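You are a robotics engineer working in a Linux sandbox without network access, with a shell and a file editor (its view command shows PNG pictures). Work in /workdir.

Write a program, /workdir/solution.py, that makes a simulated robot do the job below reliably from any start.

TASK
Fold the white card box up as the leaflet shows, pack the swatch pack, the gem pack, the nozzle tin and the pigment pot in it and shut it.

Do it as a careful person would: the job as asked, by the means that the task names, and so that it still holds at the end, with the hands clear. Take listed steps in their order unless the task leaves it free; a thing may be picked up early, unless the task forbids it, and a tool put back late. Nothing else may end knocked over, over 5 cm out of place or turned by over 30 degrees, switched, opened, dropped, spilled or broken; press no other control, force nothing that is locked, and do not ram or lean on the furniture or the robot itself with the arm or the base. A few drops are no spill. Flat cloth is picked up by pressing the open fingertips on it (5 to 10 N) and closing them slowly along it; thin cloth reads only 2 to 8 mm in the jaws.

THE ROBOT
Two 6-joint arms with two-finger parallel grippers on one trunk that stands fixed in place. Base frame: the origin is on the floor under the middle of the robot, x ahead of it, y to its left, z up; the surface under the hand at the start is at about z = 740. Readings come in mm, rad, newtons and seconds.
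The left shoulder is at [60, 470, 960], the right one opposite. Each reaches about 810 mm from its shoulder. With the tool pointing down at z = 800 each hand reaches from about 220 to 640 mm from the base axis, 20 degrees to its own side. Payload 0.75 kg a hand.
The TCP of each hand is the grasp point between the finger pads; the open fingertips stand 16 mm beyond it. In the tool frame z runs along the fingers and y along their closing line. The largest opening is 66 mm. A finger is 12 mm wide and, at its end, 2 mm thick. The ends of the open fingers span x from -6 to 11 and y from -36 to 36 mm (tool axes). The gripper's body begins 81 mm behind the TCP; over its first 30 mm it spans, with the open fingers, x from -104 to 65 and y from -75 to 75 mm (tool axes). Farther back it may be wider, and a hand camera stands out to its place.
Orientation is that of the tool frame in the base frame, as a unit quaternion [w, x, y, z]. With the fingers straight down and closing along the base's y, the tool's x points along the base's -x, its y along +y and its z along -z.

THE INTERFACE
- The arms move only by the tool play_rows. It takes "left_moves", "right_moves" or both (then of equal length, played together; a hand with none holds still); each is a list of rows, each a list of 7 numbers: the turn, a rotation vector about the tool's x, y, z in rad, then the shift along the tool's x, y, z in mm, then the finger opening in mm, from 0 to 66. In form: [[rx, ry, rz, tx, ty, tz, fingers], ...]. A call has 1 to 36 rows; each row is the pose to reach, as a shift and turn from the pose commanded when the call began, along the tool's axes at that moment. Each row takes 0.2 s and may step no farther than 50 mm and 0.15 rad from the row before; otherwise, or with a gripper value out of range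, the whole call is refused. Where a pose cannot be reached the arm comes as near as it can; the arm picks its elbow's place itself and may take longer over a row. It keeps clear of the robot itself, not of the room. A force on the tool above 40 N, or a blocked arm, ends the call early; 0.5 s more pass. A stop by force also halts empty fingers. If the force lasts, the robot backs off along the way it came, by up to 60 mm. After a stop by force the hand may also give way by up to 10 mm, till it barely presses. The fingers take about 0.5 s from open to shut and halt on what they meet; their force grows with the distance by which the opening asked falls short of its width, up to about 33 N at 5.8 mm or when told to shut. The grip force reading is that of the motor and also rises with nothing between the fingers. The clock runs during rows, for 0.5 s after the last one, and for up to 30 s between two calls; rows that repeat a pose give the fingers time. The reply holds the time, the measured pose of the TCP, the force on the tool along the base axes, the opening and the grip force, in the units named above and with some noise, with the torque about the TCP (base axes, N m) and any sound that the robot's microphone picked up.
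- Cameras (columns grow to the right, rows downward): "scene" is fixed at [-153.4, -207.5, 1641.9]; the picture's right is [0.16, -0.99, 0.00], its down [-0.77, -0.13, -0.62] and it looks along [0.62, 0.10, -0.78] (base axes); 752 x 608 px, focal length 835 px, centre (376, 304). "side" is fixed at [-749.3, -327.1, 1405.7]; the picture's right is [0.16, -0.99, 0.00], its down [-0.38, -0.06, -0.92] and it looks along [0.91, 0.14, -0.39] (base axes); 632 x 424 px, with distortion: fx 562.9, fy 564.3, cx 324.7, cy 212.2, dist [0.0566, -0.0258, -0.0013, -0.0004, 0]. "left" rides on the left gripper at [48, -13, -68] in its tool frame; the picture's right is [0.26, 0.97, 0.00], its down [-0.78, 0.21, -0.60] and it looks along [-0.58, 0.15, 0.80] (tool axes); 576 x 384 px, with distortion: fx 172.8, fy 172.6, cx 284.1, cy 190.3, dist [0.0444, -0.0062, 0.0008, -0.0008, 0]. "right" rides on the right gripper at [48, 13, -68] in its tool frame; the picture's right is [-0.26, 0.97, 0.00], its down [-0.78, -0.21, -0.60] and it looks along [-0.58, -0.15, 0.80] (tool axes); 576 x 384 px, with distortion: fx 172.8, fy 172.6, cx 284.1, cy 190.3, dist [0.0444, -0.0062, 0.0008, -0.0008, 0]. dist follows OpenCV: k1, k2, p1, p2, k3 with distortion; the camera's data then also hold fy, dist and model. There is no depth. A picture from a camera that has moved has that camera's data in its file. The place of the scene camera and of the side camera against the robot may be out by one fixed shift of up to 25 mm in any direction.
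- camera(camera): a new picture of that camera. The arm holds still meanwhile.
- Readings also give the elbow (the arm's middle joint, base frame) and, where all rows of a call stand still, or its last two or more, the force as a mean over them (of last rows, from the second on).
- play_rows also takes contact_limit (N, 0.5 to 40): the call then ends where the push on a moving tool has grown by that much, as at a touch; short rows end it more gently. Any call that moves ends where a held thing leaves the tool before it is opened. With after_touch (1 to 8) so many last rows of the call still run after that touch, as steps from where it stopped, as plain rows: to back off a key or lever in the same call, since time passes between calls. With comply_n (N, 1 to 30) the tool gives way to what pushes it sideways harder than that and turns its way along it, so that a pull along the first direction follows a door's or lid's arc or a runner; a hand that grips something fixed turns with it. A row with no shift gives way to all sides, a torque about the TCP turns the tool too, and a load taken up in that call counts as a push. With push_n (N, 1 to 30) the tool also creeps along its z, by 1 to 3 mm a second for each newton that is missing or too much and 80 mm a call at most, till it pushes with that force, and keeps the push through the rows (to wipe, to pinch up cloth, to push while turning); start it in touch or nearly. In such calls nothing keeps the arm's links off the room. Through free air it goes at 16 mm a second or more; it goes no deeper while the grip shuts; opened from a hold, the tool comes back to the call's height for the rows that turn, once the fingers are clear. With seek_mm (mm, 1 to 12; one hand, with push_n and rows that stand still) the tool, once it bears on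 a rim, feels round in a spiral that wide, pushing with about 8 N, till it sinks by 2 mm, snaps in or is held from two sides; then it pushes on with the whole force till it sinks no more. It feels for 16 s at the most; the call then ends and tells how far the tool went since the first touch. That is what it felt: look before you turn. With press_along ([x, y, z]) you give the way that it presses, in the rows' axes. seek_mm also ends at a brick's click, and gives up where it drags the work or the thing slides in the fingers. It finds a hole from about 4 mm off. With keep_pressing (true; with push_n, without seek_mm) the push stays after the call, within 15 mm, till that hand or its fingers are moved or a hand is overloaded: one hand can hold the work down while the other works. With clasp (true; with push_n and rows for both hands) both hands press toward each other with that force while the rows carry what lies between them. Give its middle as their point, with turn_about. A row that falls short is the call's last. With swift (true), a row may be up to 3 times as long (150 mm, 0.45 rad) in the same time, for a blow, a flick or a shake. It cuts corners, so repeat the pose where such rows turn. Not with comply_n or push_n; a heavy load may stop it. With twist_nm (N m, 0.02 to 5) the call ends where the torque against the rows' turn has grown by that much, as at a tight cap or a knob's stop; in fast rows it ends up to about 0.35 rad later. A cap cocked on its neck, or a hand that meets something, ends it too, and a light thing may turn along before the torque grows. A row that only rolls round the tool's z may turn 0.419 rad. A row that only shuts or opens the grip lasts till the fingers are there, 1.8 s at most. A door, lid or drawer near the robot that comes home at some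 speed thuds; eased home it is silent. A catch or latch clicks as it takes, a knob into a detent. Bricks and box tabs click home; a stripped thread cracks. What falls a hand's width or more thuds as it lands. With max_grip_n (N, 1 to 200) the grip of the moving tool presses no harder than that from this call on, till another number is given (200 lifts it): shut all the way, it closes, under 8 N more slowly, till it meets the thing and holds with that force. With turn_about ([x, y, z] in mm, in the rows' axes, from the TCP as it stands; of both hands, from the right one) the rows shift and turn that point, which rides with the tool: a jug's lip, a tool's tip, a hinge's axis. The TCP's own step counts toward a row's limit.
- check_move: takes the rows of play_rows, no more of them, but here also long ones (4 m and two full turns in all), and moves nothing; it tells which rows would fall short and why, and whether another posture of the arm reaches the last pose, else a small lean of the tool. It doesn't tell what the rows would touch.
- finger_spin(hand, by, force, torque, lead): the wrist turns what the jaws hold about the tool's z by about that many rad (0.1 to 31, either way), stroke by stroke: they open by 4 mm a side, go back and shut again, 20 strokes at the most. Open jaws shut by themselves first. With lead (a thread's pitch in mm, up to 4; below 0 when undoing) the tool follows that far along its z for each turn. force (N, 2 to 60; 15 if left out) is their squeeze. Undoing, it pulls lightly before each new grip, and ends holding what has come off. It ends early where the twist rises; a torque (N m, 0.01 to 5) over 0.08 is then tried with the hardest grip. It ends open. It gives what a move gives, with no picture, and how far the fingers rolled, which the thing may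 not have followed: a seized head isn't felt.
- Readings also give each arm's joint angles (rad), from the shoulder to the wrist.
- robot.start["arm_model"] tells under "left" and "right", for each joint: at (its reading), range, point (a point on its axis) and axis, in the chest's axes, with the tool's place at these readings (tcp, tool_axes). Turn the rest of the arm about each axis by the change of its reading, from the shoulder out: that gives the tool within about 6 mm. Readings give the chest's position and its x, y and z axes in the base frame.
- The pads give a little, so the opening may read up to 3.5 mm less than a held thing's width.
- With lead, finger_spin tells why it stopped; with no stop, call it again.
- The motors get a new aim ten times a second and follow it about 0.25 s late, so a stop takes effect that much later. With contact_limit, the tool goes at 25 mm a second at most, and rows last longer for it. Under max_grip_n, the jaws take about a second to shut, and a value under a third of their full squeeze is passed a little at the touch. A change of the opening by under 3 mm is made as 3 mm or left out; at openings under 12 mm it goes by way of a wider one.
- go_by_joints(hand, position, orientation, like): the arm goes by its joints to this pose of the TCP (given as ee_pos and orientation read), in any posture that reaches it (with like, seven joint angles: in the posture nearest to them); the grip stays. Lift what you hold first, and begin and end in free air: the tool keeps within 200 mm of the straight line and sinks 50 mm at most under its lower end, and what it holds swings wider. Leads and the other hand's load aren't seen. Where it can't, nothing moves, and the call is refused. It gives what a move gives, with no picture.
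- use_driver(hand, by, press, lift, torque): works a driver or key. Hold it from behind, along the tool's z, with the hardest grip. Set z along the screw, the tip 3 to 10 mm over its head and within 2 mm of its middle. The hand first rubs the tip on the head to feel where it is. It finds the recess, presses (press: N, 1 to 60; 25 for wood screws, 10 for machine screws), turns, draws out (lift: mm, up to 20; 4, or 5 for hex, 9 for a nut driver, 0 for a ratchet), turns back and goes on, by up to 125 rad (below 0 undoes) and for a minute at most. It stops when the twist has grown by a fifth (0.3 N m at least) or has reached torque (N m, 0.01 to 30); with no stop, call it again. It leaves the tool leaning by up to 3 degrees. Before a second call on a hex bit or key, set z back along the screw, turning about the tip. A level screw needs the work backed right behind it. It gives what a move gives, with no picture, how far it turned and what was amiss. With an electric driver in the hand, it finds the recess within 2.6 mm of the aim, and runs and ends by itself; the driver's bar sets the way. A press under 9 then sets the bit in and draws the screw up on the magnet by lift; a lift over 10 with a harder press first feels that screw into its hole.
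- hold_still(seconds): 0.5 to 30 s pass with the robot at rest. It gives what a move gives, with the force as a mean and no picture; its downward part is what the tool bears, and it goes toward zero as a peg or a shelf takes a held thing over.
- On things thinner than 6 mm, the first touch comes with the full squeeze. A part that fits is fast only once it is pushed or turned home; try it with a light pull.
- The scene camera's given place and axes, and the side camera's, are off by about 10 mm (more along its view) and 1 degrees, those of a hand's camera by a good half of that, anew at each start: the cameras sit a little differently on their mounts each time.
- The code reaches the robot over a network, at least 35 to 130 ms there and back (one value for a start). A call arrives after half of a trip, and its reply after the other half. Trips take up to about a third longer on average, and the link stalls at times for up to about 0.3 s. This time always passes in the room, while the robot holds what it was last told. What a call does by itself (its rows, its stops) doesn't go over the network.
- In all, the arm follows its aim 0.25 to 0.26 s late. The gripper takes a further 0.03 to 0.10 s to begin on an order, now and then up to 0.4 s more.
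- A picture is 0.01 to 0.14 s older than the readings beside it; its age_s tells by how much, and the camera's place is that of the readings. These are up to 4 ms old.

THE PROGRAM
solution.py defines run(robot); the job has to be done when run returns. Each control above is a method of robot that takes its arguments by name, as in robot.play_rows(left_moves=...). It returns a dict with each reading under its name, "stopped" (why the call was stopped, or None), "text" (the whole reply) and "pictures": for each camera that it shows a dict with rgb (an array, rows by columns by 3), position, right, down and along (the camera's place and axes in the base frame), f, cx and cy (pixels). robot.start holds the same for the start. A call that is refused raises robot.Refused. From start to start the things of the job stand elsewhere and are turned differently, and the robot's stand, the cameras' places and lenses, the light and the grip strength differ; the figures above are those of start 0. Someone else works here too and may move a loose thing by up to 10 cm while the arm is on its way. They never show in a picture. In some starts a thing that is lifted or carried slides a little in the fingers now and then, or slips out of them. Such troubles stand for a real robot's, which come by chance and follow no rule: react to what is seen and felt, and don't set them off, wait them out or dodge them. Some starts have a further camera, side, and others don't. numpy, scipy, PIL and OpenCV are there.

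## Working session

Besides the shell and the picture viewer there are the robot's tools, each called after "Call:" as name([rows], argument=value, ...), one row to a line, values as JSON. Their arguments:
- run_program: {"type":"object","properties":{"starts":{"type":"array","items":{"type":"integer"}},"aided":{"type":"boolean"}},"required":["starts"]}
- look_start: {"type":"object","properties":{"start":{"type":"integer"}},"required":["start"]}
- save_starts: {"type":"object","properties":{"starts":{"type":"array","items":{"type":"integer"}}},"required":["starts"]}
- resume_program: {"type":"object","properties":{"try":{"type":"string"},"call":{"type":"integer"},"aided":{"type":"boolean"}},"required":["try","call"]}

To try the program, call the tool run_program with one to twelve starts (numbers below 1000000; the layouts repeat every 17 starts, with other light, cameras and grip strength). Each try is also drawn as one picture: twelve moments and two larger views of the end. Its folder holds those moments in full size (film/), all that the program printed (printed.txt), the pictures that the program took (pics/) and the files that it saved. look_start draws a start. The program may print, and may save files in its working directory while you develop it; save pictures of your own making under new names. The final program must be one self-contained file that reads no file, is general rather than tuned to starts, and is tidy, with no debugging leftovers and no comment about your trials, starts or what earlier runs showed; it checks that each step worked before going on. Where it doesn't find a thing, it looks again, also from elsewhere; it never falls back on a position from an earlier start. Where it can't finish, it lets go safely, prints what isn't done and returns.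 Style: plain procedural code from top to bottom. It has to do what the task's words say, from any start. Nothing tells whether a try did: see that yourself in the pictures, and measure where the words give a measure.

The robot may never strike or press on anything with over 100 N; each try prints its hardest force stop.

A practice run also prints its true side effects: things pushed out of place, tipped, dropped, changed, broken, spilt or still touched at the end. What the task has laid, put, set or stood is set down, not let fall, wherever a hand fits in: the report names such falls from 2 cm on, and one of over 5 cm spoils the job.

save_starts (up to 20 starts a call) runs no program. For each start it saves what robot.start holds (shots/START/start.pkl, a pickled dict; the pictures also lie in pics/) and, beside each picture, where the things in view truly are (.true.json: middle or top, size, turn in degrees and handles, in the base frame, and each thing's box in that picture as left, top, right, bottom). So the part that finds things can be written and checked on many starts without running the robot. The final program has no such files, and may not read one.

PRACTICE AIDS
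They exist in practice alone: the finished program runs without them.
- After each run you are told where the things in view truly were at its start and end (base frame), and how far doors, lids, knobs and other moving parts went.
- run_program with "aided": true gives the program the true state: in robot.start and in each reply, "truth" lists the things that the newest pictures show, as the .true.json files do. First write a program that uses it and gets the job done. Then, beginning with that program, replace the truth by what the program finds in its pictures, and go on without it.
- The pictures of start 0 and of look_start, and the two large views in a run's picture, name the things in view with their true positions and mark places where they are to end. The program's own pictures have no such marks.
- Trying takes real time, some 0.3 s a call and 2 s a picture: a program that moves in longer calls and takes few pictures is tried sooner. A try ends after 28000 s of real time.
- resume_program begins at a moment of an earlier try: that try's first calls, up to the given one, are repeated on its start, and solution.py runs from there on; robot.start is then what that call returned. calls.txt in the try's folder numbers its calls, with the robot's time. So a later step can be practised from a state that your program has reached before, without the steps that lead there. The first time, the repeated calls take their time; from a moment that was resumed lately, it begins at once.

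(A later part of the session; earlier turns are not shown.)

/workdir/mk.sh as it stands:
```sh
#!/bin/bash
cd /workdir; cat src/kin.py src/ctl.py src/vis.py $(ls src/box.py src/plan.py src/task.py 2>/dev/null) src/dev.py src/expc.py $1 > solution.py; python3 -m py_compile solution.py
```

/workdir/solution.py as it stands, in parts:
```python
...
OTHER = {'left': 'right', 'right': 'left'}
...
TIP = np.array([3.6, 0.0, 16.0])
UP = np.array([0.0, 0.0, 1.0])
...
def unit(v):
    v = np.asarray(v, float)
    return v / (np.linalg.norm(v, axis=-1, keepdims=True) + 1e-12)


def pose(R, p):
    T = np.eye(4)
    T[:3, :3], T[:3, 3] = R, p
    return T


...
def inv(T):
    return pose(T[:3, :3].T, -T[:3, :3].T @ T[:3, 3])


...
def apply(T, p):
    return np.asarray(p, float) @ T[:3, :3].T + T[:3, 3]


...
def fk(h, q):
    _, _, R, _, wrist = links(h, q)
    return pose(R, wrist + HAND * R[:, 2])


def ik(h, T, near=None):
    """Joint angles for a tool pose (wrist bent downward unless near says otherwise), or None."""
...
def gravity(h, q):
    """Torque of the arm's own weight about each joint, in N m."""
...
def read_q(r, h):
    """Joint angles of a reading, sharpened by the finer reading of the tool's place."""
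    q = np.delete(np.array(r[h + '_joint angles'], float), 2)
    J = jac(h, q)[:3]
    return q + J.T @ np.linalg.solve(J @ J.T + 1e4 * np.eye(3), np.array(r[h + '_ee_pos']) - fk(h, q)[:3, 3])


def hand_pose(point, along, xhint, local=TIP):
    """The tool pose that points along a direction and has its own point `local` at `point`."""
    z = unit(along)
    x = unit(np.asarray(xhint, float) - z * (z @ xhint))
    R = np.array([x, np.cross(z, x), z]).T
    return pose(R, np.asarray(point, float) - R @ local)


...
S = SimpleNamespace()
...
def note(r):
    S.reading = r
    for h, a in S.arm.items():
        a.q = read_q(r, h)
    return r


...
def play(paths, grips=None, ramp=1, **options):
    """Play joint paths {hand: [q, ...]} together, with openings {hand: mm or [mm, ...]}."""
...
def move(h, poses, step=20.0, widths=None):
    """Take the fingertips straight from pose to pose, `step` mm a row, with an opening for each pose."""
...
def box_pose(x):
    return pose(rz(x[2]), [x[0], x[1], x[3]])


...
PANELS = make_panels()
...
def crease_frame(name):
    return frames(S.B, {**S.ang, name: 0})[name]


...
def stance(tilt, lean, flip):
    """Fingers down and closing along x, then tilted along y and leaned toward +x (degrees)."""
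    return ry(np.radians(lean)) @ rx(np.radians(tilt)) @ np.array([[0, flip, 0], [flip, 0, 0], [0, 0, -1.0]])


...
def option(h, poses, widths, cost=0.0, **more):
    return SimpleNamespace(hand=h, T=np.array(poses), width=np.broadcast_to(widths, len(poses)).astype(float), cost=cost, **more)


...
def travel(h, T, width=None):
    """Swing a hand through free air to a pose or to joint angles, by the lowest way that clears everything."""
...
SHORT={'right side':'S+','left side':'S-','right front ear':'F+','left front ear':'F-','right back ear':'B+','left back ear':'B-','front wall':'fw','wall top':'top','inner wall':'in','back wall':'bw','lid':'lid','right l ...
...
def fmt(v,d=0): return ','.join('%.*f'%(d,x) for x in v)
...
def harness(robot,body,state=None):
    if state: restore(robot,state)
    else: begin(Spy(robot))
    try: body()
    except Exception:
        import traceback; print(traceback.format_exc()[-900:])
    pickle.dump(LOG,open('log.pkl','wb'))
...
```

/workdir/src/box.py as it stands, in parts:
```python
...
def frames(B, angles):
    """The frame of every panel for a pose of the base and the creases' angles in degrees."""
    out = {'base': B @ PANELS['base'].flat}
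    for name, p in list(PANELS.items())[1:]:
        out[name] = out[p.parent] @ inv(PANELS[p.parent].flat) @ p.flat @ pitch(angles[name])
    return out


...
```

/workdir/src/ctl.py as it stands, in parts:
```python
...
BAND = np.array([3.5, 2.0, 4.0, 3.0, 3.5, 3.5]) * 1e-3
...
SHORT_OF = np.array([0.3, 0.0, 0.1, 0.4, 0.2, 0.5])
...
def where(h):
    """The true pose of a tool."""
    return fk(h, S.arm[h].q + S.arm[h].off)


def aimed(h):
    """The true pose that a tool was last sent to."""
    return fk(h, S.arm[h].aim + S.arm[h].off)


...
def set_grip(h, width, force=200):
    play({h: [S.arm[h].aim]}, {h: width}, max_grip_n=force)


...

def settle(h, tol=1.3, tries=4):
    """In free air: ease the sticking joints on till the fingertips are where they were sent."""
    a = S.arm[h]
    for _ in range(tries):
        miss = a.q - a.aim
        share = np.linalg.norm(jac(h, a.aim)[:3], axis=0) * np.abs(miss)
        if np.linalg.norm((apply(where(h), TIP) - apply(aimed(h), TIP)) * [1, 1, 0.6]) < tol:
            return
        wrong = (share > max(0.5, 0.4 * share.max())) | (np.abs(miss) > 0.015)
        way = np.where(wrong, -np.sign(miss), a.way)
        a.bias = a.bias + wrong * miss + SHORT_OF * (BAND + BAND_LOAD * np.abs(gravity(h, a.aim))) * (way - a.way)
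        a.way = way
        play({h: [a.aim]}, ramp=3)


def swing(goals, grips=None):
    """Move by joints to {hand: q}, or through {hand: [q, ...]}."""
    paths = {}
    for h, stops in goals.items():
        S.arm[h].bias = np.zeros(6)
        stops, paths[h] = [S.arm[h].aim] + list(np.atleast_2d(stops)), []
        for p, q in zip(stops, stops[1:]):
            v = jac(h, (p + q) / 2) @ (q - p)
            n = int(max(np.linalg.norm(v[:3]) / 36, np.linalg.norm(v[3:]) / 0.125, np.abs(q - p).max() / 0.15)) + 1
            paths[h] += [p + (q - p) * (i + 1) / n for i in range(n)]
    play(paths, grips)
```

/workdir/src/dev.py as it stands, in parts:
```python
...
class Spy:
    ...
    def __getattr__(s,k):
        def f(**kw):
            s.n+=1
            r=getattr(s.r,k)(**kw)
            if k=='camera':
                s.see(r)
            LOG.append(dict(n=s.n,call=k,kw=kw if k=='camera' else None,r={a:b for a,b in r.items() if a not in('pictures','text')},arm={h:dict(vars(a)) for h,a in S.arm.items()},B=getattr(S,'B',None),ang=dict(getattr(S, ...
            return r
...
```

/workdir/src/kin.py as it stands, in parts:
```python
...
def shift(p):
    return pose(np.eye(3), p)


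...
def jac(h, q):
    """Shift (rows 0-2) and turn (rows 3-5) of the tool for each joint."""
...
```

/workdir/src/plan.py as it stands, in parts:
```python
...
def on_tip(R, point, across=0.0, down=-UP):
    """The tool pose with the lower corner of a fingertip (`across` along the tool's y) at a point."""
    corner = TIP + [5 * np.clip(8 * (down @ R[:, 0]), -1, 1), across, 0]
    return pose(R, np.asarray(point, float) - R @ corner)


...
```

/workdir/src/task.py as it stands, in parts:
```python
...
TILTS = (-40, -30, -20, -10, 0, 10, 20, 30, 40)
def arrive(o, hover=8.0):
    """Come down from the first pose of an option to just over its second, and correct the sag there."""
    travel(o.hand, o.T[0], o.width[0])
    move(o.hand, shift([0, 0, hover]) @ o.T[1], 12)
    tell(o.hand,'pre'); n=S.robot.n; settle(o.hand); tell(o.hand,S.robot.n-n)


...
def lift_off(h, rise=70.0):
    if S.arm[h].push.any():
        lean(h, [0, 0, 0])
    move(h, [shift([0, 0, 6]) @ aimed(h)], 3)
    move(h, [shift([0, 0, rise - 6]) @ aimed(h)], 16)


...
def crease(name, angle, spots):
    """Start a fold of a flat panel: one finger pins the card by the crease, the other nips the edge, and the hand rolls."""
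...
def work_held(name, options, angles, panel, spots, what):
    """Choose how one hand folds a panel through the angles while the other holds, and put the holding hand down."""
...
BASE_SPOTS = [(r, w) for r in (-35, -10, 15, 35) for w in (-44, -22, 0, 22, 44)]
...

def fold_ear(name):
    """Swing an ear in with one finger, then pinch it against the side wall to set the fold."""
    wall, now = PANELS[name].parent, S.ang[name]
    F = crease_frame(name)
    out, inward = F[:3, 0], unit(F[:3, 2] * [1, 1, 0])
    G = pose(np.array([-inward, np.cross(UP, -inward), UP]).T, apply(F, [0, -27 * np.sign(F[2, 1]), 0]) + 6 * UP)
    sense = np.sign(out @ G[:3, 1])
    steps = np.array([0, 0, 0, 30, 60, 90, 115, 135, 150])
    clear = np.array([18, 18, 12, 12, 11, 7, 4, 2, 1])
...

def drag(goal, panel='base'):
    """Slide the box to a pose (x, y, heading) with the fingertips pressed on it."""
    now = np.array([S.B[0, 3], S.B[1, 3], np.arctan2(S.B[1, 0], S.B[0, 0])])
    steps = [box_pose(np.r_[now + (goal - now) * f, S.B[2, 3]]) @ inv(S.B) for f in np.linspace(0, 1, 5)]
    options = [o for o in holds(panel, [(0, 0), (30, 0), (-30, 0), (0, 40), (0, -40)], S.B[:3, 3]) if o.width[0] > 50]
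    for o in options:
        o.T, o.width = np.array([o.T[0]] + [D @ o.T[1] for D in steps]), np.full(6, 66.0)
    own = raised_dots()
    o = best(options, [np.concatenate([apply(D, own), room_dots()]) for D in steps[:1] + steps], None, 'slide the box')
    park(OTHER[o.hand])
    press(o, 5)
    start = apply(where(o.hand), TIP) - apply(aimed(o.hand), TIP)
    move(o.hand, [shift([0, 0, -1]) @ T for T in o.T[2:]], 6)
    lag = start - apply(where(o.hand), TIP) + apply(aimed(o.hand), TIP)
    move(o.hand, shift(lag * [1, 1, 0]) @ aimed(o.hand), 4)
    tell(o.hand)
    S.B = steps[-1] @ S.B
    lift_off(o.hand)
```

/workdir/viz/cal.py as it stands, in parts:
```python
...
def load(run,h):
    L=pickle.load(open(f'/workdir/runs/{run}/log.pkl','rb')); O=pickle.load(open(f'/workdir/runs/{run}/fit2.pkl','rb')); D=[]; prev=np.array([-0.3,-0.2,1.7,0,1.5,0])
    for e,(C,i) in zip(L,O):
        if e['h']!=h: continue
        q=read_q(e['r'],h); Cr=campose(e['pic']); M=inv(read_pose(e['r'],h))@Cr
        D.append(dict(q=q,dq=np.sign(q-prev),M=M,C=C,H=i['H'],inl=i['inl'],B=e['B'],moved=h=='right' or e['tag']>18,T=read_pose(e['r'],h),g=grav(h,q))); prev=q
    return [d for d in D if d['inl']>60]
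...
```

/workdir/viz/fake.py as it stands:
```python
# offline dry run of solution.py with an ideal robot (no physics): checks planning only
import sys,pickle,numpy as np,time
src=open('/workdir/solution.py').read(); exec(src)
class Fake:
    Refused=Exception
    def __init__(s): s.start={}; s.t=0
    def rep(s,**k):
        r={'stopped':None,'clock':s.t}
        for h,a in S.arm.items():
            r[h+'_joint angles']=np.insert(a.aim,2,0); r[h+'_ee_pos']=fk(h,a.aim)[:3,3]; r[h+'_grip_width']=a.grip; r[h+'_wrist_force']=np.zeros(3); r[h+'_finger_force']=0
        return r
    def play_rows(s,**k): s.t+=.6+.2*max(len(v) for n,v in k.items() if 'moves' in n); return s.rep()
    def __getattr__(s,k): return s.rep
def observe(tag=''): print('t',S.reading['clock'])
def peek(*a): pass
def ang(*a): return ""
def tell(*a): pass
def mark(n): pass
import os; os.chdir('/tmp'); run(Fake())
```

```bash
cd /workdir && cat > viz/st.py <<'E'
import sys,pickle,glob,numpy as np
exec(open('/workdir/solution.py').read())
L=pickle.load(open(sorted(glob.glob('/workdir/runs/'+sys.argv[1]+'*'))[-1]+'/log.pkl','rb'))
h=sys.argv[4]
for i,e in enumerate(L[:-1]):
    if int(sys.argv[2])<=e['n']<=int(sys.argv[3]):
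        a=e['arm'][h]; q=read_q(e['r'],h); c=ik(h,L[i+1]['arm'][h]['cmd'],q)
        print(e['n'],'miss',fmt((q-a['aim'])*1e3),'way',fmt(a['way']),'cmd-aim',fmt((c-a['aim'])*1e3),'q-cmd',fmt((q-c)*1e3))
print(q.round(2),gravity(h,q))
E
python3 viz/st.py 024 156 164 right
```

```text
156 miss 2,0,-13,3,3,-2 way 1,-1,-1,-1,1,1 cmd-aim 2,-50,-18,2,1,4 q-cmd 1,50,6,2,2,-5
157 miss -3,-12,21,1,-14,-4 way -1,1,-1,-1,1,-1 cmd-aim -4,-8,-14,-3,2,-3 q-cmd 0,-4,35,5,-17,-0
158 miss -4,-5,19,-2,-6,-1 way -1,1,1,1,-1,-1 cmd-aim -3,-8,4,3,-5,-3 q-cmd -1,3,15,-5,-1,3
159 miss -4,1,-14,1,-3,-1 way -1,1,-1,1,-1,-1 cmd-aim -3,-8,-31,3,-5,-3 q-cmd -0,9,17,-2,1,3
160 miss -3,2,5,1,-7,-1 way -1,1,1,1,-1,-1 cmd-aim -3,-8,-1,3,-5,-3 q-cmd 0,11,7,-2,-2,3
161 miss 2,-9,-13,3,9,-3 way 1,-1,-1,1,1,-1 cmd-aim 5,-60,-22,3,8,-3 q-cmd -2,51,9,-0,1,1
162 miss 3,-2,20,3,-0,-3 way 1,1,1,1,1,-1 cmd-aim 5,-2,7,3,8,-3 q-cmd -2,-0,14,-0,-8,1
163 miss 2,-3,0,2,17,1 way 1,1,1,1,-1,-1 cmd-aim 5,-2,6,3,1,-3 q-cmd -3,-1,-6,-1,16,5
164 miss 2,-9,15,4,-6,-8 way 1,1,1,1,-1,-1 cmd-aim 5,38,17,0,4,-3 q-cmd -3,-47,-2,4,-10,-4
[0.9 1.  0.9 0.1 1.1 2.2] [0.  9.5 3.5 0.  0.  0. ]
```

```bash
cd /workdir && python3 - <<'E'
s=open('src/task.py').read()
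i=s.index('def fold_ear('); j=s.index('def drag(')
s=s[:i]+'''def fold_ear(name, top=160):
    """Swing an ear in with the pad of one finger, low down so that the side wall stays upright."""
    wall, F = PANELS[name].parent, crease_frame(name)
    out, inward = F[:3, 0], unit(F[:3, 2] * [1, 1, 0])
    G = pose(np.array([-inward, np.cross(UP, -inward), UP]).T, apply(F, [0, -27 * np.sign(F[2, 1]), 0]) + 7 * UP)
    sense = np.sign(out @ G[:3, 1])
    steps = np.r_[0, 0, np.linspace(0, top, 9)]
    a = np.radians(steps)
    clear = np.r_[22, 22, 3 + 5 * np.sin(a[2:])]
    ahead, inside = 42 * np.cos(a) + clear * np.sin(a), 42 * np.sin(a) - clear * np.cos(a)
    rise = np.r_[70, np.zeros(len(steps) - 1)]
    options = [option(h, [G @ hand_pose([-n, sense * r, z], R[:, 2], R[:, 0], TIP + [0, flip * 23, 0]) for r, n, z in zip(ahead, inside, rise)],
                      46, abs(tilt - 25) / 40 + abs(slant - 5) / 30, tag=(tilt, slant, flip))
               for h in SIDE for tilt in (15, 20, 25, 30, 35) for slant in (-5, 0, 5, 10) for flip in (1, -1) for R in [stance(-sense * tilt, slant, flip)]]
    o = work_held([name, wall], options, [{name: a} for a in steps], 'base', BASE_SPOTS, 'fold the ' + name)
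    h = o.hand
    for k in range(3, 11):
        move(h, o.T[1:4] if k==3 else o.T[k], 4); tell(h,ang(h,'S+','S-',SHORT[name]))
    S.robot.hold_still(seconds=3)
    move(h, o.T[[9, 8, 7, 6, 5]], 8)
    S.ang[name] = 85
    lift_off(h)
    return h


'''+s[j:]
open('src/task.py','w').write(s)
E
cat > src/exp8.py <<'E'
def body():
    q=np.array([0.9,.93,0.9,0.1,1.1,2.2]); h='right'; a=S.arm[h]
    travel(h,q-[0,.2,0,0,0,0]); move(h,fk(h,q+a.off),12)
    for k in range(5):
        print(fmt((a.q-a.aim)*1e3),'|',fmt(S.reading[h+'_ee_pos'],1)); note(S.robot.hold_still(seconds=0.5))
    for k in range(4):
        play({h:[a.aim]}); print(fmt((a.q-a.aim)*1e3),'|',fmt(S.reading[h+'_ee_pos'],1))
    for k in range(5):
        a.bias[2]+=0.004*(-1 if k>1 else 1); play({h:[a.aim]}); print(fmt((a.q-a.aim)*1e3),'|',fmt(S.reading[h+'_ee_pos'],1))
    lift_off(h)
    for ear in ('right front ear',):
        h=fold_ear(ear); lift_off(OTHER[h]); observe()
def run(robot): harness(robot,body,'/workdir/runs/023_start8/state_sides.pkl')
E
./mk.sh src/exp8.py && python3 viz/fake.py | tail -4; python3 - <<'E'
exec(open('/workdir/solution.py').read())
print(stance(20,0,1)[:,2], apply(inv(box_pose([414,17,np.radians(96),740])),fk('right',np.array([0.9,.93,0.9,0.1,1.1,2.2]))[:3,3]))
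E
```

```text
0,0,0,0,0,0 | 424.1,17.5,819.9
0,0,0,0,0,0 | 424.1,17.5,819.9
  pair fold the right front ear left (30, 0, -1) [19.  31.9 45.  18.7] hold [-30.3 -21.3   4.5] [ 0.3  0.  -1. ] 60.0 [42.2 57.5 99.  18.9] gap 19
t 49.800000000000004
[ 0.   0.3 -0.9] [ -0.6 -10.1  79.9]
```

Call:
resume_program(try="023_start8", call=155, aided=true)

```text
start 8: the program ran to its end; ended at 319 s after 52 calls; force stops 0; side effects: none; picture: runs/025_start8/film.png
truly, at the start (base frame, mm): white card box middle [451.0, -26.0, 741.0], turned -178.0 degrees; swatch pack middle [340.0, 253.0, 750.0], turned -175.0 degrees; white card box inside top [451.0, -28.0, 743.0], turned -178.0 degrees; gem pack middle [545.0, 210.0, 750.0], turned -103.0 degrees; nozzle tin middle [527.0, 305.0, 750.0], turned 120.0 degrees; pigment pot middle [620.0, 288.0, 751.0], turned -149.0 degrees; white card box right side middle [338.0, -31.0, 741.0], turned to -0.0 degrees (shut 90.0, open 0.0); white card box right back ear middle [343.0, -133.0, 741.0], turned to 0.0 degrees (shut 90.0, open 0.0); white card box right front ear middle [334.0, 72.0, 741.0], turned to -0.0 degrees (shut 90.0, open 0.0); white card box back wall middle [456.0, -129.0, 741.0], turned to -0.0 degrees (shut 90.0, open 0.0); white card box front wall middle [447.0, 77.0, 741.0], turned to -0.0 degrees (shut 90.0, open 0.0); white card box wall top middle [446.0, 107.0, 741.0], turned to -0.0 degrees (shut 90.0, open 0.0); white card box inner wall middle [445.0, 137.0, 741.0], turned to -0.0 degrees (shut 90.0, open 0.0); white card box right lid wing middle [358.0, -234.0, 741.0], turned to 0.0 degrees (shut 90.0, open 0.0); white card box left side middle [564.0, -21.0, 741.0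], turned to -0.0 degrees (shut 90.0, open 0.0); white card box lid middle [460.0, -227.0, 741.0], turned to 0.0 degrees (shut 90.0, open 0.0)
truly, at the end (base frame, mm): white card box middle [414.0, 17.0, 742.0], turned -174.0 degrees; swatch pack middle [340.0, 253.0, 750.0], turned -175.0 degrees; white card box inside top [414.0, 15.0, 743.0], turned -174.0 degrees; gem pack middle [545.0, 210.0, 750.0], turned -103.0 degrees; nozzle tin middle [527.0, 305.0, 750.0], turned 120.0 degrees; pigment pot middle [620.0, 288.0, 751.0], turned -149.0 degrees; white card box right front ear middle [334.0, 83.0, 778.0], turned to 87.9 degrees (shut 90.0, open 0.0); white card box front wall middle [403.0, 119.0, 742.0], turned to 0.0 degrees (shut 90.0, open 0.0); white card box left side middle [507.0, 27.0, 767.0], turned to 74.9 degrees (shut 90.0, open 0.0); white card box wall top middle [400.0, 149.0, 742.0], turned to 0.1 degrees (shut 90.0, open 0.0); white card box inner wall middle [397.0, 178.0, 747.0], turned to 11.0 degrees (shut 90.0, open 0.0); white card box back wall middle [425.0, -86.0, 742.0], turned to 0.0 degrees (shut 90.0, open 0.0); white card box left back ear middle [517.0, -75.0, 767.0], turned to 0.3 degrees (shut 90.0, open 0.0); white card box left front ear middle [496.0, 129.0, 767.0], turned to 0.4 degrees (shut 90.0, open 0.0); white card box right side middle [316.0, 6.0, 765.0], turned to 64.0 degrees (shut 90.0, open 0.0); white card box right back ear middle [327.0, -96.0, 765.0], turned to -0.3 degrees (shut 90.0, open 0.0)
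truly, parts that move: white card box right side turns from 90 (shut) to 0 (open) degrees: -0 at the start, -0 to 82.1 on the way, 64 at the end; white card box right back ear turns from 90 (shut) to 0 (open) degrees: 0 at the start, -0.3 to 0 on the way, -0.3 at the end; white card box right front ear turns from 90 (shut) to 0 (open) degrees: -0 at the start, -0.4 to 154.2 on the way, 87.9 at the end; white card box back wall turns from 90 (shut) to 0 (open) degrees: -0 at the start, -0 to -0 on the way, 0 at the end; white card box front wall turns from 90 (shut) to 0 (open) degrees: -0 at the start, -0 to -0 on the way, 0 at the end; white card box wall top turns from 90 (shut) to 0 (open) degrees: -0 at the start, -0 to 0.1 on the way, 0.1 at the end; white card box inner wall turns from 90 (shut) to 0 (open) degrees: -0 at the start, -0 to 11 on the way, 11 at the end; white card box right lid wing turns from 90 (shut) to 0 (open) degrees: 0 at the start, 0 to 0 on the way, 0 at the end
-4,-1,-3,-1,-2,-3 | 427.0,17.0,821.5
-4,-0,-4,-1,-2,-3 | 427.1,17.1,821.4
-4,-0,-4,-1,-3,-3 | 427.2,17.2,821.4
-4,0,-5,-1,-2,-3 | 427.2,17.2,821.4
-4,1,-5,-1,-2,-3 | 427.3,17.2,821.3
-4,1,-6,-2,-2,-3 | 427.4,17.3,821.2
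-4,1,-6,-2,-2,-3 | 427.4,17.3,821.2
-4,2,-6,-2,-2,-3 | 427.4,17.3,821.1
-4,2,-6,-2,-2,-3 | 427.4,17.3,821.0
-4,3,-13,-2,3,-3 | 427.8,17.9,822.4
-4,9,-31,-2,14,-1 | 428.9,19.3,824.0
-4,11,-25,-2,9,1 | 428.3,18.7,821.2
-4,12,-12,-2,2,1 | 427.0,16.7,816.6
-4,11,-5,-2,2,-1 | 425.8,15.4,814.6
  pair fold the right front ear left (30, 0, -1) [19.  31.9 45.  18.7] hold [-30.3 -21.3   4.5] [ 0.3  0.  -1. ] 60.0 [42.2 57.5 99.  18.9] gap 19
  pre r -32,-23,13 miss -1.3,-1.2,0.4 F 1,0,2 w60
  1 r -30,-21,13 miss 0.4,0.1,0.2 F -6,6,1 w60
  pre l 114,86,13 miss -0.8,0.4,1.1 F 3,2,2 w46
  0 l 114,86,13 miss -0.8,0.4,1.1 F 3,2,2 w46
  S+=82.1 S-=74.9 F+=18.2 box 414 17 741 -174 l 114,56,9 miss -0.2,2.2,0.7 F 2,5,3 w46
  S+=81.7 S-=74.9 F+=39.2 box 414 17 741 -174 l 109,43,9 miss -0.2,1.5,0.5 F 4,5,2 w46
  S+=81.5 S-=74.9 F+=59.8 box 414 17 741 -174 l 101,31,9 miss 0.0,0.3,0.8 F 4,5,2 w46
  S+=77.2 S-=74.9 F+=76.2 box 414 17 741 -174 l 89,24,9 miss 1.0,0.4,0.7 F 4,4,2 w46
  S+=76.0 S-=74.9 F+=93.3 box 414 17 741 -174 l 76,21,9 miss 1.9,0.3,0.2 F 4,4,2 w46
  S+=74.8 S-=74.9 F+=114.4 box 414 17 741 -174 l 60,23,8 miss 1.2,-0.5,-0.1 F 5,3,2 w46
  S+=69.9 S-=74.9 F+=133.8 box 414 17 741 -174 l 47,31,9 miss 1.8,-0.5,0.6 F 5,2,1 w46
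  S+=62.9 S-=74.9 F+=153.4 box 414 17 741 -174 l 36,43,10 miss 0.6,-1.2,1.0 F -1,-3,-0 w46
[207]  t=318: [ 414.   17. -264.] S+=64 S-=74 F+=87 F-=0 B+=0 B-=0 fw=0 top=0 in=11 bw=0
```

```bash
cd /workdir && grep -h "top\|S+=1[4-6]" runs/019_start8/printed.txt runs/020_start8/printed.txt runs/021_start8/printed.txt | cut -c1-170 | head -20; cat > src/exp8.py <<'E'
def body():
    q=np.array([0.9,.93,0.9,0.1,1.1,2.2]); h='right'; a=S.arm[h]
    travel(h,q-[0,.2,0,0,0,0]); move(h,fk(h,q+a.off),12)
    S.robot.hold_still(seconds=4)
    def show(): print(fmt((a.q-a.aim)*1e3),end=' | ')
    for j,d in ((5,.002),(2,-.002),(2,-.002),(2,.004),(4,.003)):
        print('\njoint',j,d,end=': '); show()
        for k in range(6):
            a.bias[j]-=d; play({h:[a.aim]}); show()
def run(robot): harness(robot,body,'/workdir/runs/023_start8/state_sides.pkl')
E
./mk.sh src/exp8.py
```

```text
[75] rebox: ([456.0, -33.0, 741.0], -178.0, 0) S+=19 S-=0 F+=1 F-=1 B+=0 B-=1 fw=0 top=0 in=0 bw=0
    150 [-33.5  53.7  25.1] F [-9.8 12.1 13.5] S+=145.1 box 458 -33 741 -178
    170 [-33.1  46.7  16.2] F [-12.8  14.   19.1] S+=160.1 box 459 -32 741 -178
[107] : ([459.0, -32.0, 741.0], -178.0, 0) S+=89 S-=0 F+=-36 F-=1 B+=-35 B-=1 fw=0 top=0 in=0 bw=0
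[75] rebox: ([456.0, -33.0, 741.0], -178.0, 0) S+=19 S-=0 F+=1 F-=1 B+=0 B-=1 fw=0 top=0 in=0 bw=0
    (147, 0) [-33.9  54.1  25.8] F [-10.9  14.3  12.1] S+=143.6 F+=-17.6 B+=-17.6 box 458 -33 741 -178
[113] : ([458.0, -33.0, 741.0], -178.0, 0) S+=82 S-=0 F+=-6 F-=1 B+=-6 B-=1 fw=0 top=0 in=0 bw=0
```

Call:
resume_program(try="023_start8", call=155, aided=true)

```text
start 8: the program ran to its end; ended at 290 s after 33 calls; force stops 0; side effects: none; picture: runs/026_start8/film.png
truly, at the start (base frame, mm): white card box middle [451.0, -26.0, 741.0], turned -178.0 degrees; swatch pack middle [340.0, 253.0, 750.0], turned -175.0 degrees; white card box inside top [451.0, -28.0, 743.0], turned -178.0 degrees; gem pack middle [545.0, 210.0, 750.0], turned -103.0 degrees; nozzle tin middle [527.0, 305.0, 750.0], turned 120.0 degrees; pigment pot middle [620.0, 288.0, 751.0], turned -149.0 degrees; white card box right side middle [338.0, -31.0, 741.0], turned to -0.0 degrees (shut 90.0, open 0.0); white card box right back ear middle [343.0, -133.0, 741.0], turned to 0.0 degrees (shut 90.0, open 0.0); white card box right front ear middle [334.0, 72.0, 741.0], turned to -0.0 degrees (shut 90.0, open 0.0); white card box back wall middle [456.0, -129.0, 741.0], turned to -0.0 degrees (shut 90.0, open 0.0); white card box front wall middle [447.0, 77.0, 741.0], turned to -0.0 degrees (shut 90.0, open 0.0); white card box wall top middle [446.0, 107.0, 741.0], turned to -0.0 degrees (shut 90.0, open 0.0); white card box inner wall middle [445.0, 137.0, 741.0], turned to -0.0 degrees (shut 90.0, open 0.0); white card box right lid wing middle [358.0, -234.0, 741.0], turned to 0.0 degrees (shut 90.0, open 0.0); white card box left side middle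 [564.0, -21.0, 741.0], turned to -0.0 degrees (shut 90.0, open 0.0); white card box lid middle [460.0, -227.0, 741.0], turned to 0.0 degrees (shut 90.0, open 0.0)
truly, at the end (base frame, mm): white card box middle [414.0, 17.0, 742.0], turned -174.0 degrees; swatch pack middle [340.0, 253.0, 750.0], turned -175.0 degrees; white card box inside top [414.0, 15.0, 743.0], turned -174.0 degrees; gem pack middle [545.0, 210.0, 750.0], turned -103.0 degrees; nozzle tin middle [527.0, 305.0, 750.0], turned 120.0 degrees; pigment pot middle [620.0, 288.0, 751.0], turned -149.0 degrees; white card box left side middle [507.0, 26.0, 767.0], turned to 74.9 degrees (shut 90.0, open 0.0); white card box right side middle [321.0, 7.0, 767.0], turned to 75.1 degrees (shut 90.0, open 0.0); white card box back wall middle [424.0, -86.0, 742.0], turned to 0.0 degrees (shut 90.0, open 0.0); white card box left front ear middle [495.0, 128.0, 767.0], turned to 0.4 degrees (shut 90.0, open 0.0); white card box left back ear middle [517.0, -76.0, 767.0], turned to 0.3 degrees (shut 90.0, open 0.0); white card box front wall middle [403.0, 119.0, 742.0], turned to 0.0 degrees (shut 90.0, open 0.0); white card box right back ear middle [331.0, -95.0, 767.0], turned to -0.3 degrees (shut 90.0, open 0.0); white card box wall top middle [400.0, 149.0, 742.0], turned to 0.1 degrees (shut 90.0, open 0.0); white card box right front ear middle [310.0, 109.0, 767.0], turned to -0.4 degrees (shut 90.0, open 0.0); white card box inner wall middle [397.0, 178.0, 747.0], turned to 11.0 degrees (shut 90.0, open 0.0)
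truly, parts that move: white card box right side turns from 90 (shut) to 0 (open) degrees: -0 at the start, -0 to 75.1 on the way, 75.1 at the end; white card box right back ear turns from 90 (shut) to 0 (open) degrees: 0 at the start, -0.3 to 0 on the way, -0.3 at the end; white card box right front ear turns from 90 (shut) to 0 (open) degrees: -0 at the start, -0.4 to -0 on the way, -0.4 at the end; white card box back wall turns from 90 (shut) to 0 (open) degrees: -0 at the start, -0 to -0 on the way, 0 at the end; white card box front wall turns from 90 (shut) to 0 (open) degrees: -0 at the start, -0 to -0 on the way, 0 at the end; white card box wall top turns from 90 (shut) to 0 (open) degrees: -0 at the start, -0 to 0.1 on the way, 0.1 at the end; white card box inner wall turns from 90 (shut) to 0 (open) degrees: -0 at the start, -0 to 11 on the way, 11 at the end; white card box right lid wing turns from 90 (shut) to 0 (open) degrees: 0 at the start, 0 to 0 on the way, 0 at the end

joint 5 0.002: -3,-3,1,-1,-1,-1 | -4,-0,-6,-1,0,-1 | -4,-0,-6,-1,0,-1 | -3,-0,-6,-1,-0,4 | -3,0,-6,-1,-0,4 | -3,1,-7,-1,-0,4 | -3,1,-8,-1,1,4 | 
joint 2 -0.002: -3,1,-8,-1,1,4 | -3,1,-8,-1,0,4 | -3,1,-8,-1,0,4 | -3,3,-15,-1,6,6 | -3,3,-16,-1,7,8 | -2,4,-16,-4,-2,10 | -2,4,-15,-4,-2,10 | 
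joint 2 -0.002: -2,4,-15,-4,-2,10 | -2,4,-15,-4,-2,10 | -2,4,-20,-4,1,10 | -1,4,-25,-6,2,15 | -1,4,-25,-6,1,17 | -1,7,-40,-6,7,18 | -1,8,-41,-4,8,18 | 
joint 2 0.004: -1,8,-41,-4,8,18 | -1,9,-42,-4,9,18 | -1,10,-25,-6,-4,18 | -2,10,-24,-4,-4,18 | -2,10,-17,-4,-4,18 | -2,11,-17,-4,-0,18 | -2,10,-14,-4,-2,18 | 
joint 4 0.003: -2,10,-14,-4,-2,18 | -1,11,-13,-4,-0,18 | -1,10,-12,-4,-1,18 | -1,11,-12,-4,12,11 | -1,11,-13,-4,13,11 | -1,11,-13,-4,14,11 | -1,11,-13,-4,14,11 |
```

```bash
cd /workdir && python3 - <<'E'
s=open('src/ctl.py').read()
i=s.index('def settle('); j=s.index('def swing(')
s=s[:i]+'''def settle(h, tol=1.2, tries=4):
    """In free air: ease the sticking joints on till the fingertips are where they were sent."""
    a = S.arm[h]
    for _ in range(tries):
        miss, J = apply(where(h), TIP) - apply(aimed(h), TIP), jac(h, a.aim)[:3]
        if np.hypot(miss[0], miss[1]) < tol and abs(miss[2]) < 3:
            return
        step, share = np.zeros(6), np.array([0.4, 0, 0, 1, 1, 0])
        step[1] = -miss[2] / J[2, 1] * (abs(miss[2]) >= 3)
        step -= share * (np.linalg.pinv(J[:2] * share, 0.05) @ (miss + J @ step)[:2])
        way = np.where(np.abs(step) > 0.001, np.sign(step), a.way)
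        a.bias = a.bias - step + SHORT_OF * BAND * (way - a.way)
        a.way = way
        play({h: [a.aim]}, ramp=2)


'''+s[j:]
open('src/ctl.py','w').write(s)
s=open('src/task.py').read()
s=s.replace("    tell(o.hand,'pre'); n=S.robot.n; settle(o.hand); tell(o.hand,S.robot.n-n)\n","    e=lambda: fmt(apply(where(o.hand),TIP)-apply(aimed(o.hand),TIP),1); p=e(); n=S.robot.n; settle(o.hand); print('   settle',p,S.robot.n-n,e())\n")
s=s.replace("""    for k in range(3, 11):
        move(h, o.T[1:4] if k==3 else o.T[k], 4); tell(h,ang(h,'S+','S-',SHORT[name]))
""","""    move(h, o.T[1:], 5)
""").replace("def fold_ear(name, top=160)","def fold_ear(name, top=148)")
s=s.replace("def drag(",'''def sweeps(F, rows, places, tilts=TILTS):
    """Ways to take a fingertip along rows of (x, z, slant, opening, finger: 1 outer, -1 inner) in the frame of a crease."""
    return [option(h, [F @ on_tip(stance(tilt, slant, flip), [x, w, z], finger * flip * wide / 2) for x, z, slant, wide, finger in rows],
                   [r[3] for r in rows], abs(tilt) / 60 + abs(w) / 150, tag=(tilt, flip, w))
            for h in SIDE for tilt in tilts for flip in (1, -1) for w in places]


FRONT = ('front wall', 'wall top', 'inner wall')


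def fold_front():
    F, now = crease_frame('front wall'), tuple(S.ang[n] for n in FRONT)
    shapes = [now, now, now, (7, 2, 16), (15, 5, 19), (26, 9, 22), (38, 12, 24), (55, 12, 24), (75, 12, 24), (90, 12, 24)]
    edges = [apply(inv(F) @ frames(S.B, {**S.ang, **dict(zip(FRONT, a))})['inner wall'], [50.6, 0, 0])[[0, 2]] for a in shapes]
    tips = [(edges[0][0] + 10, 70), (edges[0][0] + 10, 1.5)] + [(x - 4, max(z - 13, 1.5)) for x, z in edges[2:7]] + [(36, 72), (16, 72), (-4, 72)]
    options = sweeps(F, [(x, z, 12 if k < 7 else 5, 66 if k < 7 else 50, 1) for k, (x, z) in enumerate(tips)], (-10, 0, 10))
    o = work_held(list(FRONT), options, [dict(zip(FRONT, a)) for a in shapes], 'base', BASE_SPOTS, 'raise the front wall')
    h = o.hand
    for k in range(2, 10):
        move(h, o.T[1:3] if k==2 else o.T[k], 4, o.width[1:3] if k==2 else o.width[k]); tell(h,ang(h,'S+','S-','F+','F-','fw','top','in')[:-21])
    S.robot.hold_still(seconds=3)
    move(h, [o.T[7], shift(F[:3, :3] @ [35, 0, 0]) @ o.T[7]], 10, 66)
    lift_off(h, 50)
    observe()
    mark('front1')
    return h


def drag(''')
open('src/task.py','w').write(s)
E
cat > src/exp8.py <<'E'
def body():
    for ear in ('right front ear','left front ear','right back ear','left back ear'):
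        h=fold_ear(ear); lift_off(OTHER[h]); observe()
    mark('ears')
    fold_front()
def run(robot): harness(robot,body,'/workdir/runs/023_start8/state_sides.pkl')
E
./mk.sh src/exp8.py && python3 viz/fake.py | grep -v settle
```

```text
  pair fold the right front ear left (25, -5, 1) [34.4 36.1 52.3 17.9] hold [-31.3  24.4   5.3] [ 0.4  0.3 -0.9] 60.0 [50.  31.8 99.  19.4] gap 17
t 35.00000000000001
  pair fold the left front ear left (25, 5, 1) [72.1 38.7 99.  15.2] hold [-30.4  20.6   4.5] [ 0.3 -0.1 -1. ] 60.0 [63.2 57.5 99.  16.9] gap 18
t 70.19999999999999
  pair fold the right back ear right (35, 5, 1) [29.1 23.6 70.3 23.3] hold [ 30.3 -20.5   3.7] [-0.1  0.  -1. ] 60.0 [51.  68.3 99.  18.1] gap 21
t 105.99999999999999
  pair fold the left back ear right (30, 5, -1) [45.5 31.3 99.  23.5] hold [32.3 17.9  3.7] [-0.1 -0.1 -1. ] 60.0 [72.6 68.3 49.2 18.1] gap 19
t 144.39999999999998
  pair raise the front wall left (0, 1, -10) [64.4 65.3 99.  33.9] hold [-30.4  20.6   4.5] [ 0.3 -0.1 -1. ] 60.0 [63.2 57.5 99.  11.9] gap 6
t 184.40000000000003
```

Call:
resume_program(try="023_start8", call=155, aided=true)

```text
start 8: the program ran to its end; ended at 468 s after 114 calls; force stops 0; side effects: kit box is still touched; picture: runs/027_start8/film.png
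truly, at the start (base frame, mm): white card box middle [451.0, -26.0, 741.0], turned -178.0 degrees; swatch pack middle [340.0, 253.0, 750.0], turned -175.0 degrees; white card box inside top [451.0, -28.0, 743.0], turned -178.0 degrees; gem pack middle [545.0, 210.0, 750.0], turned -103.0 degrees; nozzle tin middle [527.0, 305.0, 750.0], turned 120.0 degrees; pigment pot middle [620.0, 288.0, 751.0], turned -149.0 degrees; white card box right side middle [338.0, -31.0, 741.0], turned to -0.0 degrees (shut 90.0, open 0.0); white card box right back ear middle [343.0, -133.0, 741.0], turned to 0.0 degrees (shut 90.0, open 0.0); white card box right front ear middle [334.0, 72.0, 741.0], turned to -0.0 degrees (shut 90.0, open 0.0); white card box back wall middle [456.0, -129.0, 741.0], turned to -0.0 degrees (shut 90.0, open 0.0); white card box front wall middle [447.0, 77.0, 741.0], turned to -0.0 degrees (shut 90.0, open 0.0); white card box wall top middle [446.0, 107.0, 741.0], turned to -0.0 degrees (shut 90.0, open 0.0); white card box inner wall middle [445.0, 137.0, 741.0], turned to -0.0 degrees (shut 90.0, open 0.0); white card box right lid wing middle [358.0, -234.0, 741.0], turned to 0.0 degrees (shut 90.0, open 0.0); white card box left side middle [564.0, -21.0, 741.0], turned to -0.0 degrees (shut 90.0, open 0.0); white card box lid middle [460.0, -227.0, 741.0], turned to 0.0 degrees (shut 90.0, open 0.0)
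truly, at the end (base frame, mm): white card box middle [415.0, 16.0, 741.0], turned -174.0 degrees; swatch pack middle [340.0, 253.0, 750.0], turned -175.0 degrees; white card box inside top [415.0, 14.0, 743.0], turned -174.0 degrees; gem pack middle [545.0, 210.0, 750.0], turned -103.0 degrees; nozzle tin middle [527.0, 305.0, 750.0], turned 120.0 degrees; pigment pot middle [620.0, 288.0, 751.0], turned -149.0 degrees; white card box right back ear middle [353.0, -68.0, 777.0], turned to 80.9 degrees (shut 90.0, open 0.0); white card box right side middle [319.0, 6.0, 766.0], turned to 66.8 degrees (shut 90.0, open 0.0); white card box back wall middle [426.0, -87.0, 741.0], turned to 0.0 degrees (shut 90.0, open 0.0); white card box inner wall middle [401.0, 150.0, 797.0], turned to 42.8 degrees (shut 90.0, open 0.0); white card box wall top middle [402.0, 141.0, 770.0], turned to 4.2 degrees (shut 90.0, open 0.0); white card box left back ear middle [492.0, -53.0, 777.0], turned to 83.5 degrees (shut 90.0, open 0.0); white card box right front ear middle [337.0, 87.0, 777.0], turned to 80.4 degrees (shut 90.0, open 0.0); white card box left front ear middle [477.0, 99.0, 777.0], turned to 84.7 degrees (shut 90.0, open 0.0); white card box front wall middle [405.0, 115.0, 755.0], turned to 29.4 degrees (shut 90.0, open 0.0); white card box left side middle [511.0, 26.0, 766.0], turned to 67.4 degrees (shut 90.0, open 0.0)
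truly, parts that move: white card box right side turns from 90 (shut) to 0 (open) degrees: -0 at the start, -0 to 75.1 on the way, 66.8 at the end; white card box right back ear turns from 90 (shut) to 0 (open) degrees: 0 at the start, -0.3 to 142.7 on the way, 80.9 at the end; white card box right front ear turns from 90 (shut) to 0 (open) degrees: -0 at the start, -0.4 to 142.5 on the way, 80.4 at the end; white card box back wall turns from 90 (shut) to 0 (open) degrees: -0 at the start, -0 to -0 on the way, 0 at the end; white card box front wall turns from 90 (shut) to 0 (open) degrees: -0 at the start, -0 to 58 on the way, 29.4 at the end; white card box wall top turns from 90 (shut) to 0 (open) degrees: -0 at the start, -0.5 to 15.1 on the way, 4.2 at the end; white card box inner wall turns from 90 (shut) to 0 (open) degrees: -0 at the start, -0 to 75.6 on the way, 42.8 at the end; white card box right lid wing turns from 90 (shut) to 0 (open) degrees: 0 at the start, 0 to 0.1 on the way, 0.1 at the end
  pair fold the right front ear left (25, -5, 1) [34.4 36.1 52.3 17.9] hold [-31.3  24.4   5.3] [ 0.4  0.3 -0.9] 60.0 [50.  31.8 99.  19.4] gap 17
   settle -0.5,-1.4,-0.3 1 0.6,0.2,-0.2
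   settle -0.1,-0.2,1.1 0 -0.1,-0.2,1.1
[174]  t=298: [ 414.   16. -264.] S+=66 S-=74 F+=80 F-=0 B+=0 B-=0 fw=0 top=0 in=11 bw=0
  pair fold the left front ear left (25, 5, -1) [70.6 40.1 99.  18.3] hold [-30.3  44.7   4.5] [ 0.3  0.  -1. ] 60.0 [80.1 57.5 99.  21.1] gap 19
   settle -1.2,0.4,-0.6 4 2.9,0.7,3.3
   settle -3.0,1.9,-1.4 1 1.0,-0.6,-1.6
[197]  t=342: [ 414.   17. -264.] S+=66 S-=67 F+=80 F-=84 B+=0 B-=0 fw=0 top=0 in=11 bw=0
  pair fold the right back ear right (35, 5, 1) [29.1 23.6 70.3 27.3] hold [31.4  3.4  3.7] [-0.1  0.1 -1. ] 60.0 [52.9 68.3 99.  23.2] gap 19
   settle -1.3,-0.4,0.9 1 -0.1,0.8,0.1
   settle -0.5,0.3,1.8 0 -0.5,0.3,1.8
[216]  t=379: [ 415.   17. -264.] S+=66 S-=67 F+=80 F-=84 B+=80 B-=0 fw=0 top=0 bw=0 lid=0
  pair fold the left back ear right (30, 5, -1) [44.9 31.3 99.  23.3] hold [32.3 17.9  3.7] [-0.1 -0.1 -1. ] 60.0 [72.5 68.3 50.2 16.5] gap 18
   settle -0.5,-0.8,1.0 0 -0.5,-0.8,1.0
   settle -0.0,0.4,0.9 0 -0.0,0.4,0.9
[235]  t=420: [ 415.   16. -264.] S+=66 S-=67 F+=80 F-=84 B+=80 B-=83 fw=0 top=0 bw=0 lid=0
== mark ears call 235 t 420.4
  pair raise the front wall left (0, 1, -10) [63.  65.3 99.  33.9] hold [-30.4  42.6   4.5] [ 0.3 -0.1 -1. ] 26.0 [55.7 57.5 99.   9.3] gap 12
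   settle -0.3,-0.4,0.8 0 -0.3,-0.4,0.8
   settle -0.4,-1.3,2.0 4 1.3,1.0,-0.6
  S+=66.8 S-=67.4 F+=80.4 F-=84.7 fw=0.0 top=-0.5 in=9. l 153,-13,9 miss 3.6,-3.0,-0.5 F 10,5,3 w66
  S+=66.8 S-=67.4 F+=80.4 F-=84.7 fw=-0.0 top=4.3 in=18. l 150,-13,22 miss 4.7,-3.4,-2.6 F 7,2,-2 w66
  S+=66.8 S-=67.4 F+=80.4 F-=84.7 fw=4.3 top=10.1 in=27. l 141,-13,41 miss 4.0,-3.4,-2.2 F 6,2,-3 w66
  S+=66.8 S-=67.4 F+=80.4 F-=84.7 fw=14.5 top=14.2 in=35. l 124,-14,63 miss 3.0,-3.8,-1.7 F 4,0,-3 w66
  S+=66.8 S-=67.4 F+=80.4 F-=84.7 fw=30.1 top=14.0 in=38. l 102,-14,83 miss 1.4,-4.5,0.9 F 8,4,2 w66
  S+=66.8 S-=67.4 F+=80.4 F-=84.7 fw=33.9 top=15.1 in=58. l 88,-15,78 miss 0.7,-5.4,2.8 F 8,4,2 w51
  S+=66.8 S-=67.4 F+=80.4 F-=84.7 fw=42.0 top=15.1 in=74. l 68,-16,77 miss 0.4,-5.5,1.3 F 8,4,2 w51
  S+=66.8 S-=67.4 F+=80.4 F-=84.7 fw=57.3 top=15.0 in=75. l 47,-15,78 miss -0.2,-5.3,2.7 F 8,5,2 w50
[269]  t=468: [ 415.   16. -264.] S+=66 S-=67 F+=80 F-=84 B+=80 B-=83 fw=29 top=4 in=42 bw=0
== mark front1 call 269 t 468.0
```

```bash
cd /workdir && cat > src/exp8.py <<'E'
def body():
    F=crease_frame('front wall')
    rows=[(85,130,25,30),(85,68,25,30),(50,72,25,50),(20,74,25,66),(-5,74,25,66),(-18,66,25,66),(-32,62,25,50),(-37,58,22,44),(-38,45,15,42),(-32,30,10,35),(-20,20,5,23),(-11,17,0,14)]
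    o=[o for o in sweeps(F,[r+(-1,) for r in rows],(0,),(0,)) if o.hand=='left' and o.tag[1]==1][0]; h='left'
    move(h,o.T[:2],15,o.width[:2]); settle(h)
    for k in range(2,len(rows)):
        move(h,o.T[k],4,o.width[k]); tell(h,ang(h,'S+','S-','F+','F-','fw','top','in')[:-21])
    set_grip(h,0,15); tell(h,ang(h,'S+','S-','F+','F-','fw','top','in')[:-21]); print({k:v for k,v in S.reading.items() if 'sound' in k or 'hear' in k})
    set_grip(h,30); lift_off(h); lift_off('right'); observe(); mark('front')
def run(robot): harness(robot,body,'/workdir/runs/027_start8/state_front1.pkl')
E
python3 - <<'E'
s=open('/workdir/src/dev.py').read()
s=s.replace("            if k=='camera':\n","            for a in r:\n                if not any(w in a for w in ('left','right','chest','clock','stopped','text','pictures','truth')): print('   ##',s.n,a,r[a])\n            if k=='camera':\n")
open('/workdir/src/dev.py','w').write(s)
E
./mk.sh src/exp8.py && python3 viz/fake.py | grep -v "settle\|##"
```

```text
{}
t 25.200000000000006
```

Call:
resume_program(try="027_start8", call=269, aided=true)

```text
start 8: the program ran to its end; ended at 505 s after 33 calls; force stops 0; side effects: kit box inner is still touched; picture: runs/028_start8/film.png
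truly, at the start (base frame, mm): white card box middle [451.0, -26.0, 741.0], turned -178.0 degrees; swatch pack middle [340.0, 253.0, 750.0], turned -175.0 degrees; white card box inside top [451.0, -28.0, 743.0], turned -178.0 degrees; gem pack middle [545.0, 210.0, 750.0], turned -103.0 degrees; nozzle tin middle [527.0, 305.0, 750.0], turned 120.0 degrees; pigment pot middle [620.0, 288.0, 751.0], turned -149.0 degrees; white card box right side middle [338.0, -31.0, 741.0], turned to -0.0 degrees (shut 90.0, open 0.0); white card box right back ear middle [343.0, -133.0, 741.0], turned to 0.0 degrees (shut 90.0, open 0.0); white card box right front ear middle [334.0, 72.0, 741.0], turned to -0.0 degrees (shut 90.0, open 0.0); white card box back wall middle [456.0, -129.0, 741.0], turned to -0.0 degrees (shut 90.0, open 0.0); white card box front wall middle [447.0, 77.0, 741.0], turned to -0.0 degrees (shut 90.0, open 0.0); white card box wall top middle [446.0, 107.0, 741.0], turned to -0.0 degrees (shut 90.0, open 0.0); white card box inner wall middle [445.0, 137.0, 741.0], turned to -0.0 degrees (shut 90.0, open 0.0); white card box right lid wing middle [358.0, -234.0, 741.0], turned to 0.0 degrees (shut 90.0, open 0.0); white card box left side middle [564.0, -21.0, 741.0], turned to -0.0 degrees (shut 90.0, open 0.0); white card box lid middle [460.0, -227.0, 741.0], turned to 0.0 degrees (shut 90.0, open 0.0)
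truly, at the end (base frame, mm): white card box middle [417.0, 9.0, 741.0], turned -174.0 degrees; swatch pack middle [340.0, 253.0, 750.0], turned -175.0 degrees; white card box inside top [417.0, 7.0, 743.0], turned -174.0 degrees; gem pack middle [545.0, 210.0, 750.0], turned -103.0 degrees; nozzle tin middle [527.0, 305.0, 750.0], turned 120.0 degrees; pigment pot middle [620.0, 288.0, 751.0], turned -149.0 degrees; white card box inner wall middle [409.0, 80.0, 819.0], turned to 50.9 degrees (shut 90.0, open 0.0); white card box wall top middle [408.0, 97.0, 797.0], turned to 6.0 degrees (shut 90.0, open 0.0); white card box right back ear middle [358.0, -76.0, 775.0], turned to 80.8 degrees (shut 90.0, open 0.0); white card box front wall middle [408.0, 91.0, 767.0], turned to 76.6 degrees (shut 90.0, open 0.0); white card box right side middle [323.0, -1.0, 767.0], turned to 73.2 degrees (shut 90.0, open 0.0); white card box left front ear middle [475.0, 91.0, 775.0], turned to 85.0 degrees (shut 90.0, open 0.0); white card box right front ear middle [343.0, 77.0, 775.0], turned to 85.0 degrees (shut 90.0, open 0.0); white card box back wall middle [427.0, -94.0, 741.0], turned to -0.0 degrees (shut 90.0, open 0.0); white card box left back ear middle [490.0, -61.0, 775.0], turned to 83.4 degrees (shut 90.0, open 0.0); white card box left side middle [510.0, 18.0, 767.0], turned to 73.3 degrees (shut 90.0, open 0.0)
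truly, parts that move: white card box right side turns from 90 (shut) to 0 (open) degrees: -0 at the start, -0 to 77.3 on the way, 73.2 at the end; white card box right back ear turns from 90 (shut) to 0 (open) degrees: 0 at the start, -0.3 to 142.7 on the way, 80.8 at the end; white card box right front ear turns from 90 (shut) to 0 (open) degrees: -0 at the start, -0.4 to 142.5 on the way, 85 at the end; white card box back wall turns from 90 (shut) to 0 (open) degrees: -0 at the start, -0 to -0 on the way, -0 at the end; white card box front wall turns from 90 (shut) to 0 (open) degrees: -0 at the start, -0 to 98.3 on the way, 76.6 at the end; white card box wall top turns from 90 (shut) to 0 (open) degrees: -0 at the start, -0.5 to 15.1 on the way, 6 at the end; white card box inner wall turns from 90 (shut) to 0 (open) degrees: -0 at the start, -0 to 75.6 on the way, 50.9 at the end; white card box right lid wing turns from 90 (shut) to 0 (open) degrees: 0 at the start, 0 to 0.1 on the way, 0.1 at the end
   ## 273 taken 
  S+=66.8 S-=67.4 F+=80.4 F-=84.7 fw=35.6 top=5.7 in=52. l 149,-1,65 miss -0.1,-1.3,2.3 F 4,5,1 w50
   ## 275 taken 
  S+=66.8 S-=67.4 F+=80.4 F-=84.7 fw=47.8 top=9.0 in=66. l 129,0,63 miss 2.3,0.3,1.5 F 4,3,3 w66
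   ## 277 taken 
  S+=66.8 S-=67.4 F+=80.4 F-=84.7 fw=65.6 top=10.2 in=70. l 101,-1,63 miss -0.1,-1.0,1.9 F 5,5,2 w66
   ## 279 taken 
  S+=66.5 S-=67.3 F+=91.2 F-=90.3 fw=76.1 top=10.8 in=72. l 86,-2,59 miss -2.1,-1.6,5.7 F 4,5,6 w66
   ## 281 taken 
  S+=68.6 S-=69.2 F+=110.4 F-=109.4 fw=87.9 top=10.8 in=70. l 65,-1,58 miss -2.1,-1.5,5.1 F 5,4,4 w50
   ## 283 taken 
  S+=70.7 S-=71.3 F+=118.7 F-=117.7 fw=92.9 top=10.7 in=70. l 57,-1,57 miss -2.6,-1.5,6.1 F 5,4,5 w44
   ## 285 taken 
  S+=73.9 S-=74.3 F+=127.7 F-=126.6 fw=97.6 top=11.6 in=69. l 52,-2,56 miss -7.2,-2.1,15.4 F 6,7,13 w42
   ## 287 taken 
  S+=74.4 S-=74.6 F+=128.5 F-=127.5 fw=97.8 top=11.3 in=70. l 51,-2,57 miss -11.1,-2.4,29.0 F 14,12,24 w40
   ## 289 taken 
  S+=75.4 S-=75.5 F+=130.4 F-=129.4 fw=98.3 top=11.1 in=71. l 50,-3,58 miss -18.3,-2.8,37.5 F 12,11,26 w38
   ## 291 taken 
  S+=75.8 S-=75.9 F+=130.7 F-=129.9 fw=97.8 top=11.9 in=71. l 50,-3,59 miss -22.3,-2.9,40.9 F 6,9,28 w37
   ## 293 taken 
  S+=76.6 S-=76.6 F+=131.6 F-=131.0 fw=97.4 top=11.9 in=73. l 51,-3,59 miss -21.6,-3.1,40.5 F 5,9,29 w36
{}
   ## 300 taken 
   ## 301 taken 
   ## 302 taken 
[302]  t=505: [ 417.    9. -264.] S+=73 S-=73 F+=85 F-=85 B+=80 B-=83 fw=76 top=6 in=50 bw=0
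== mark front call 302 t 505.1
```

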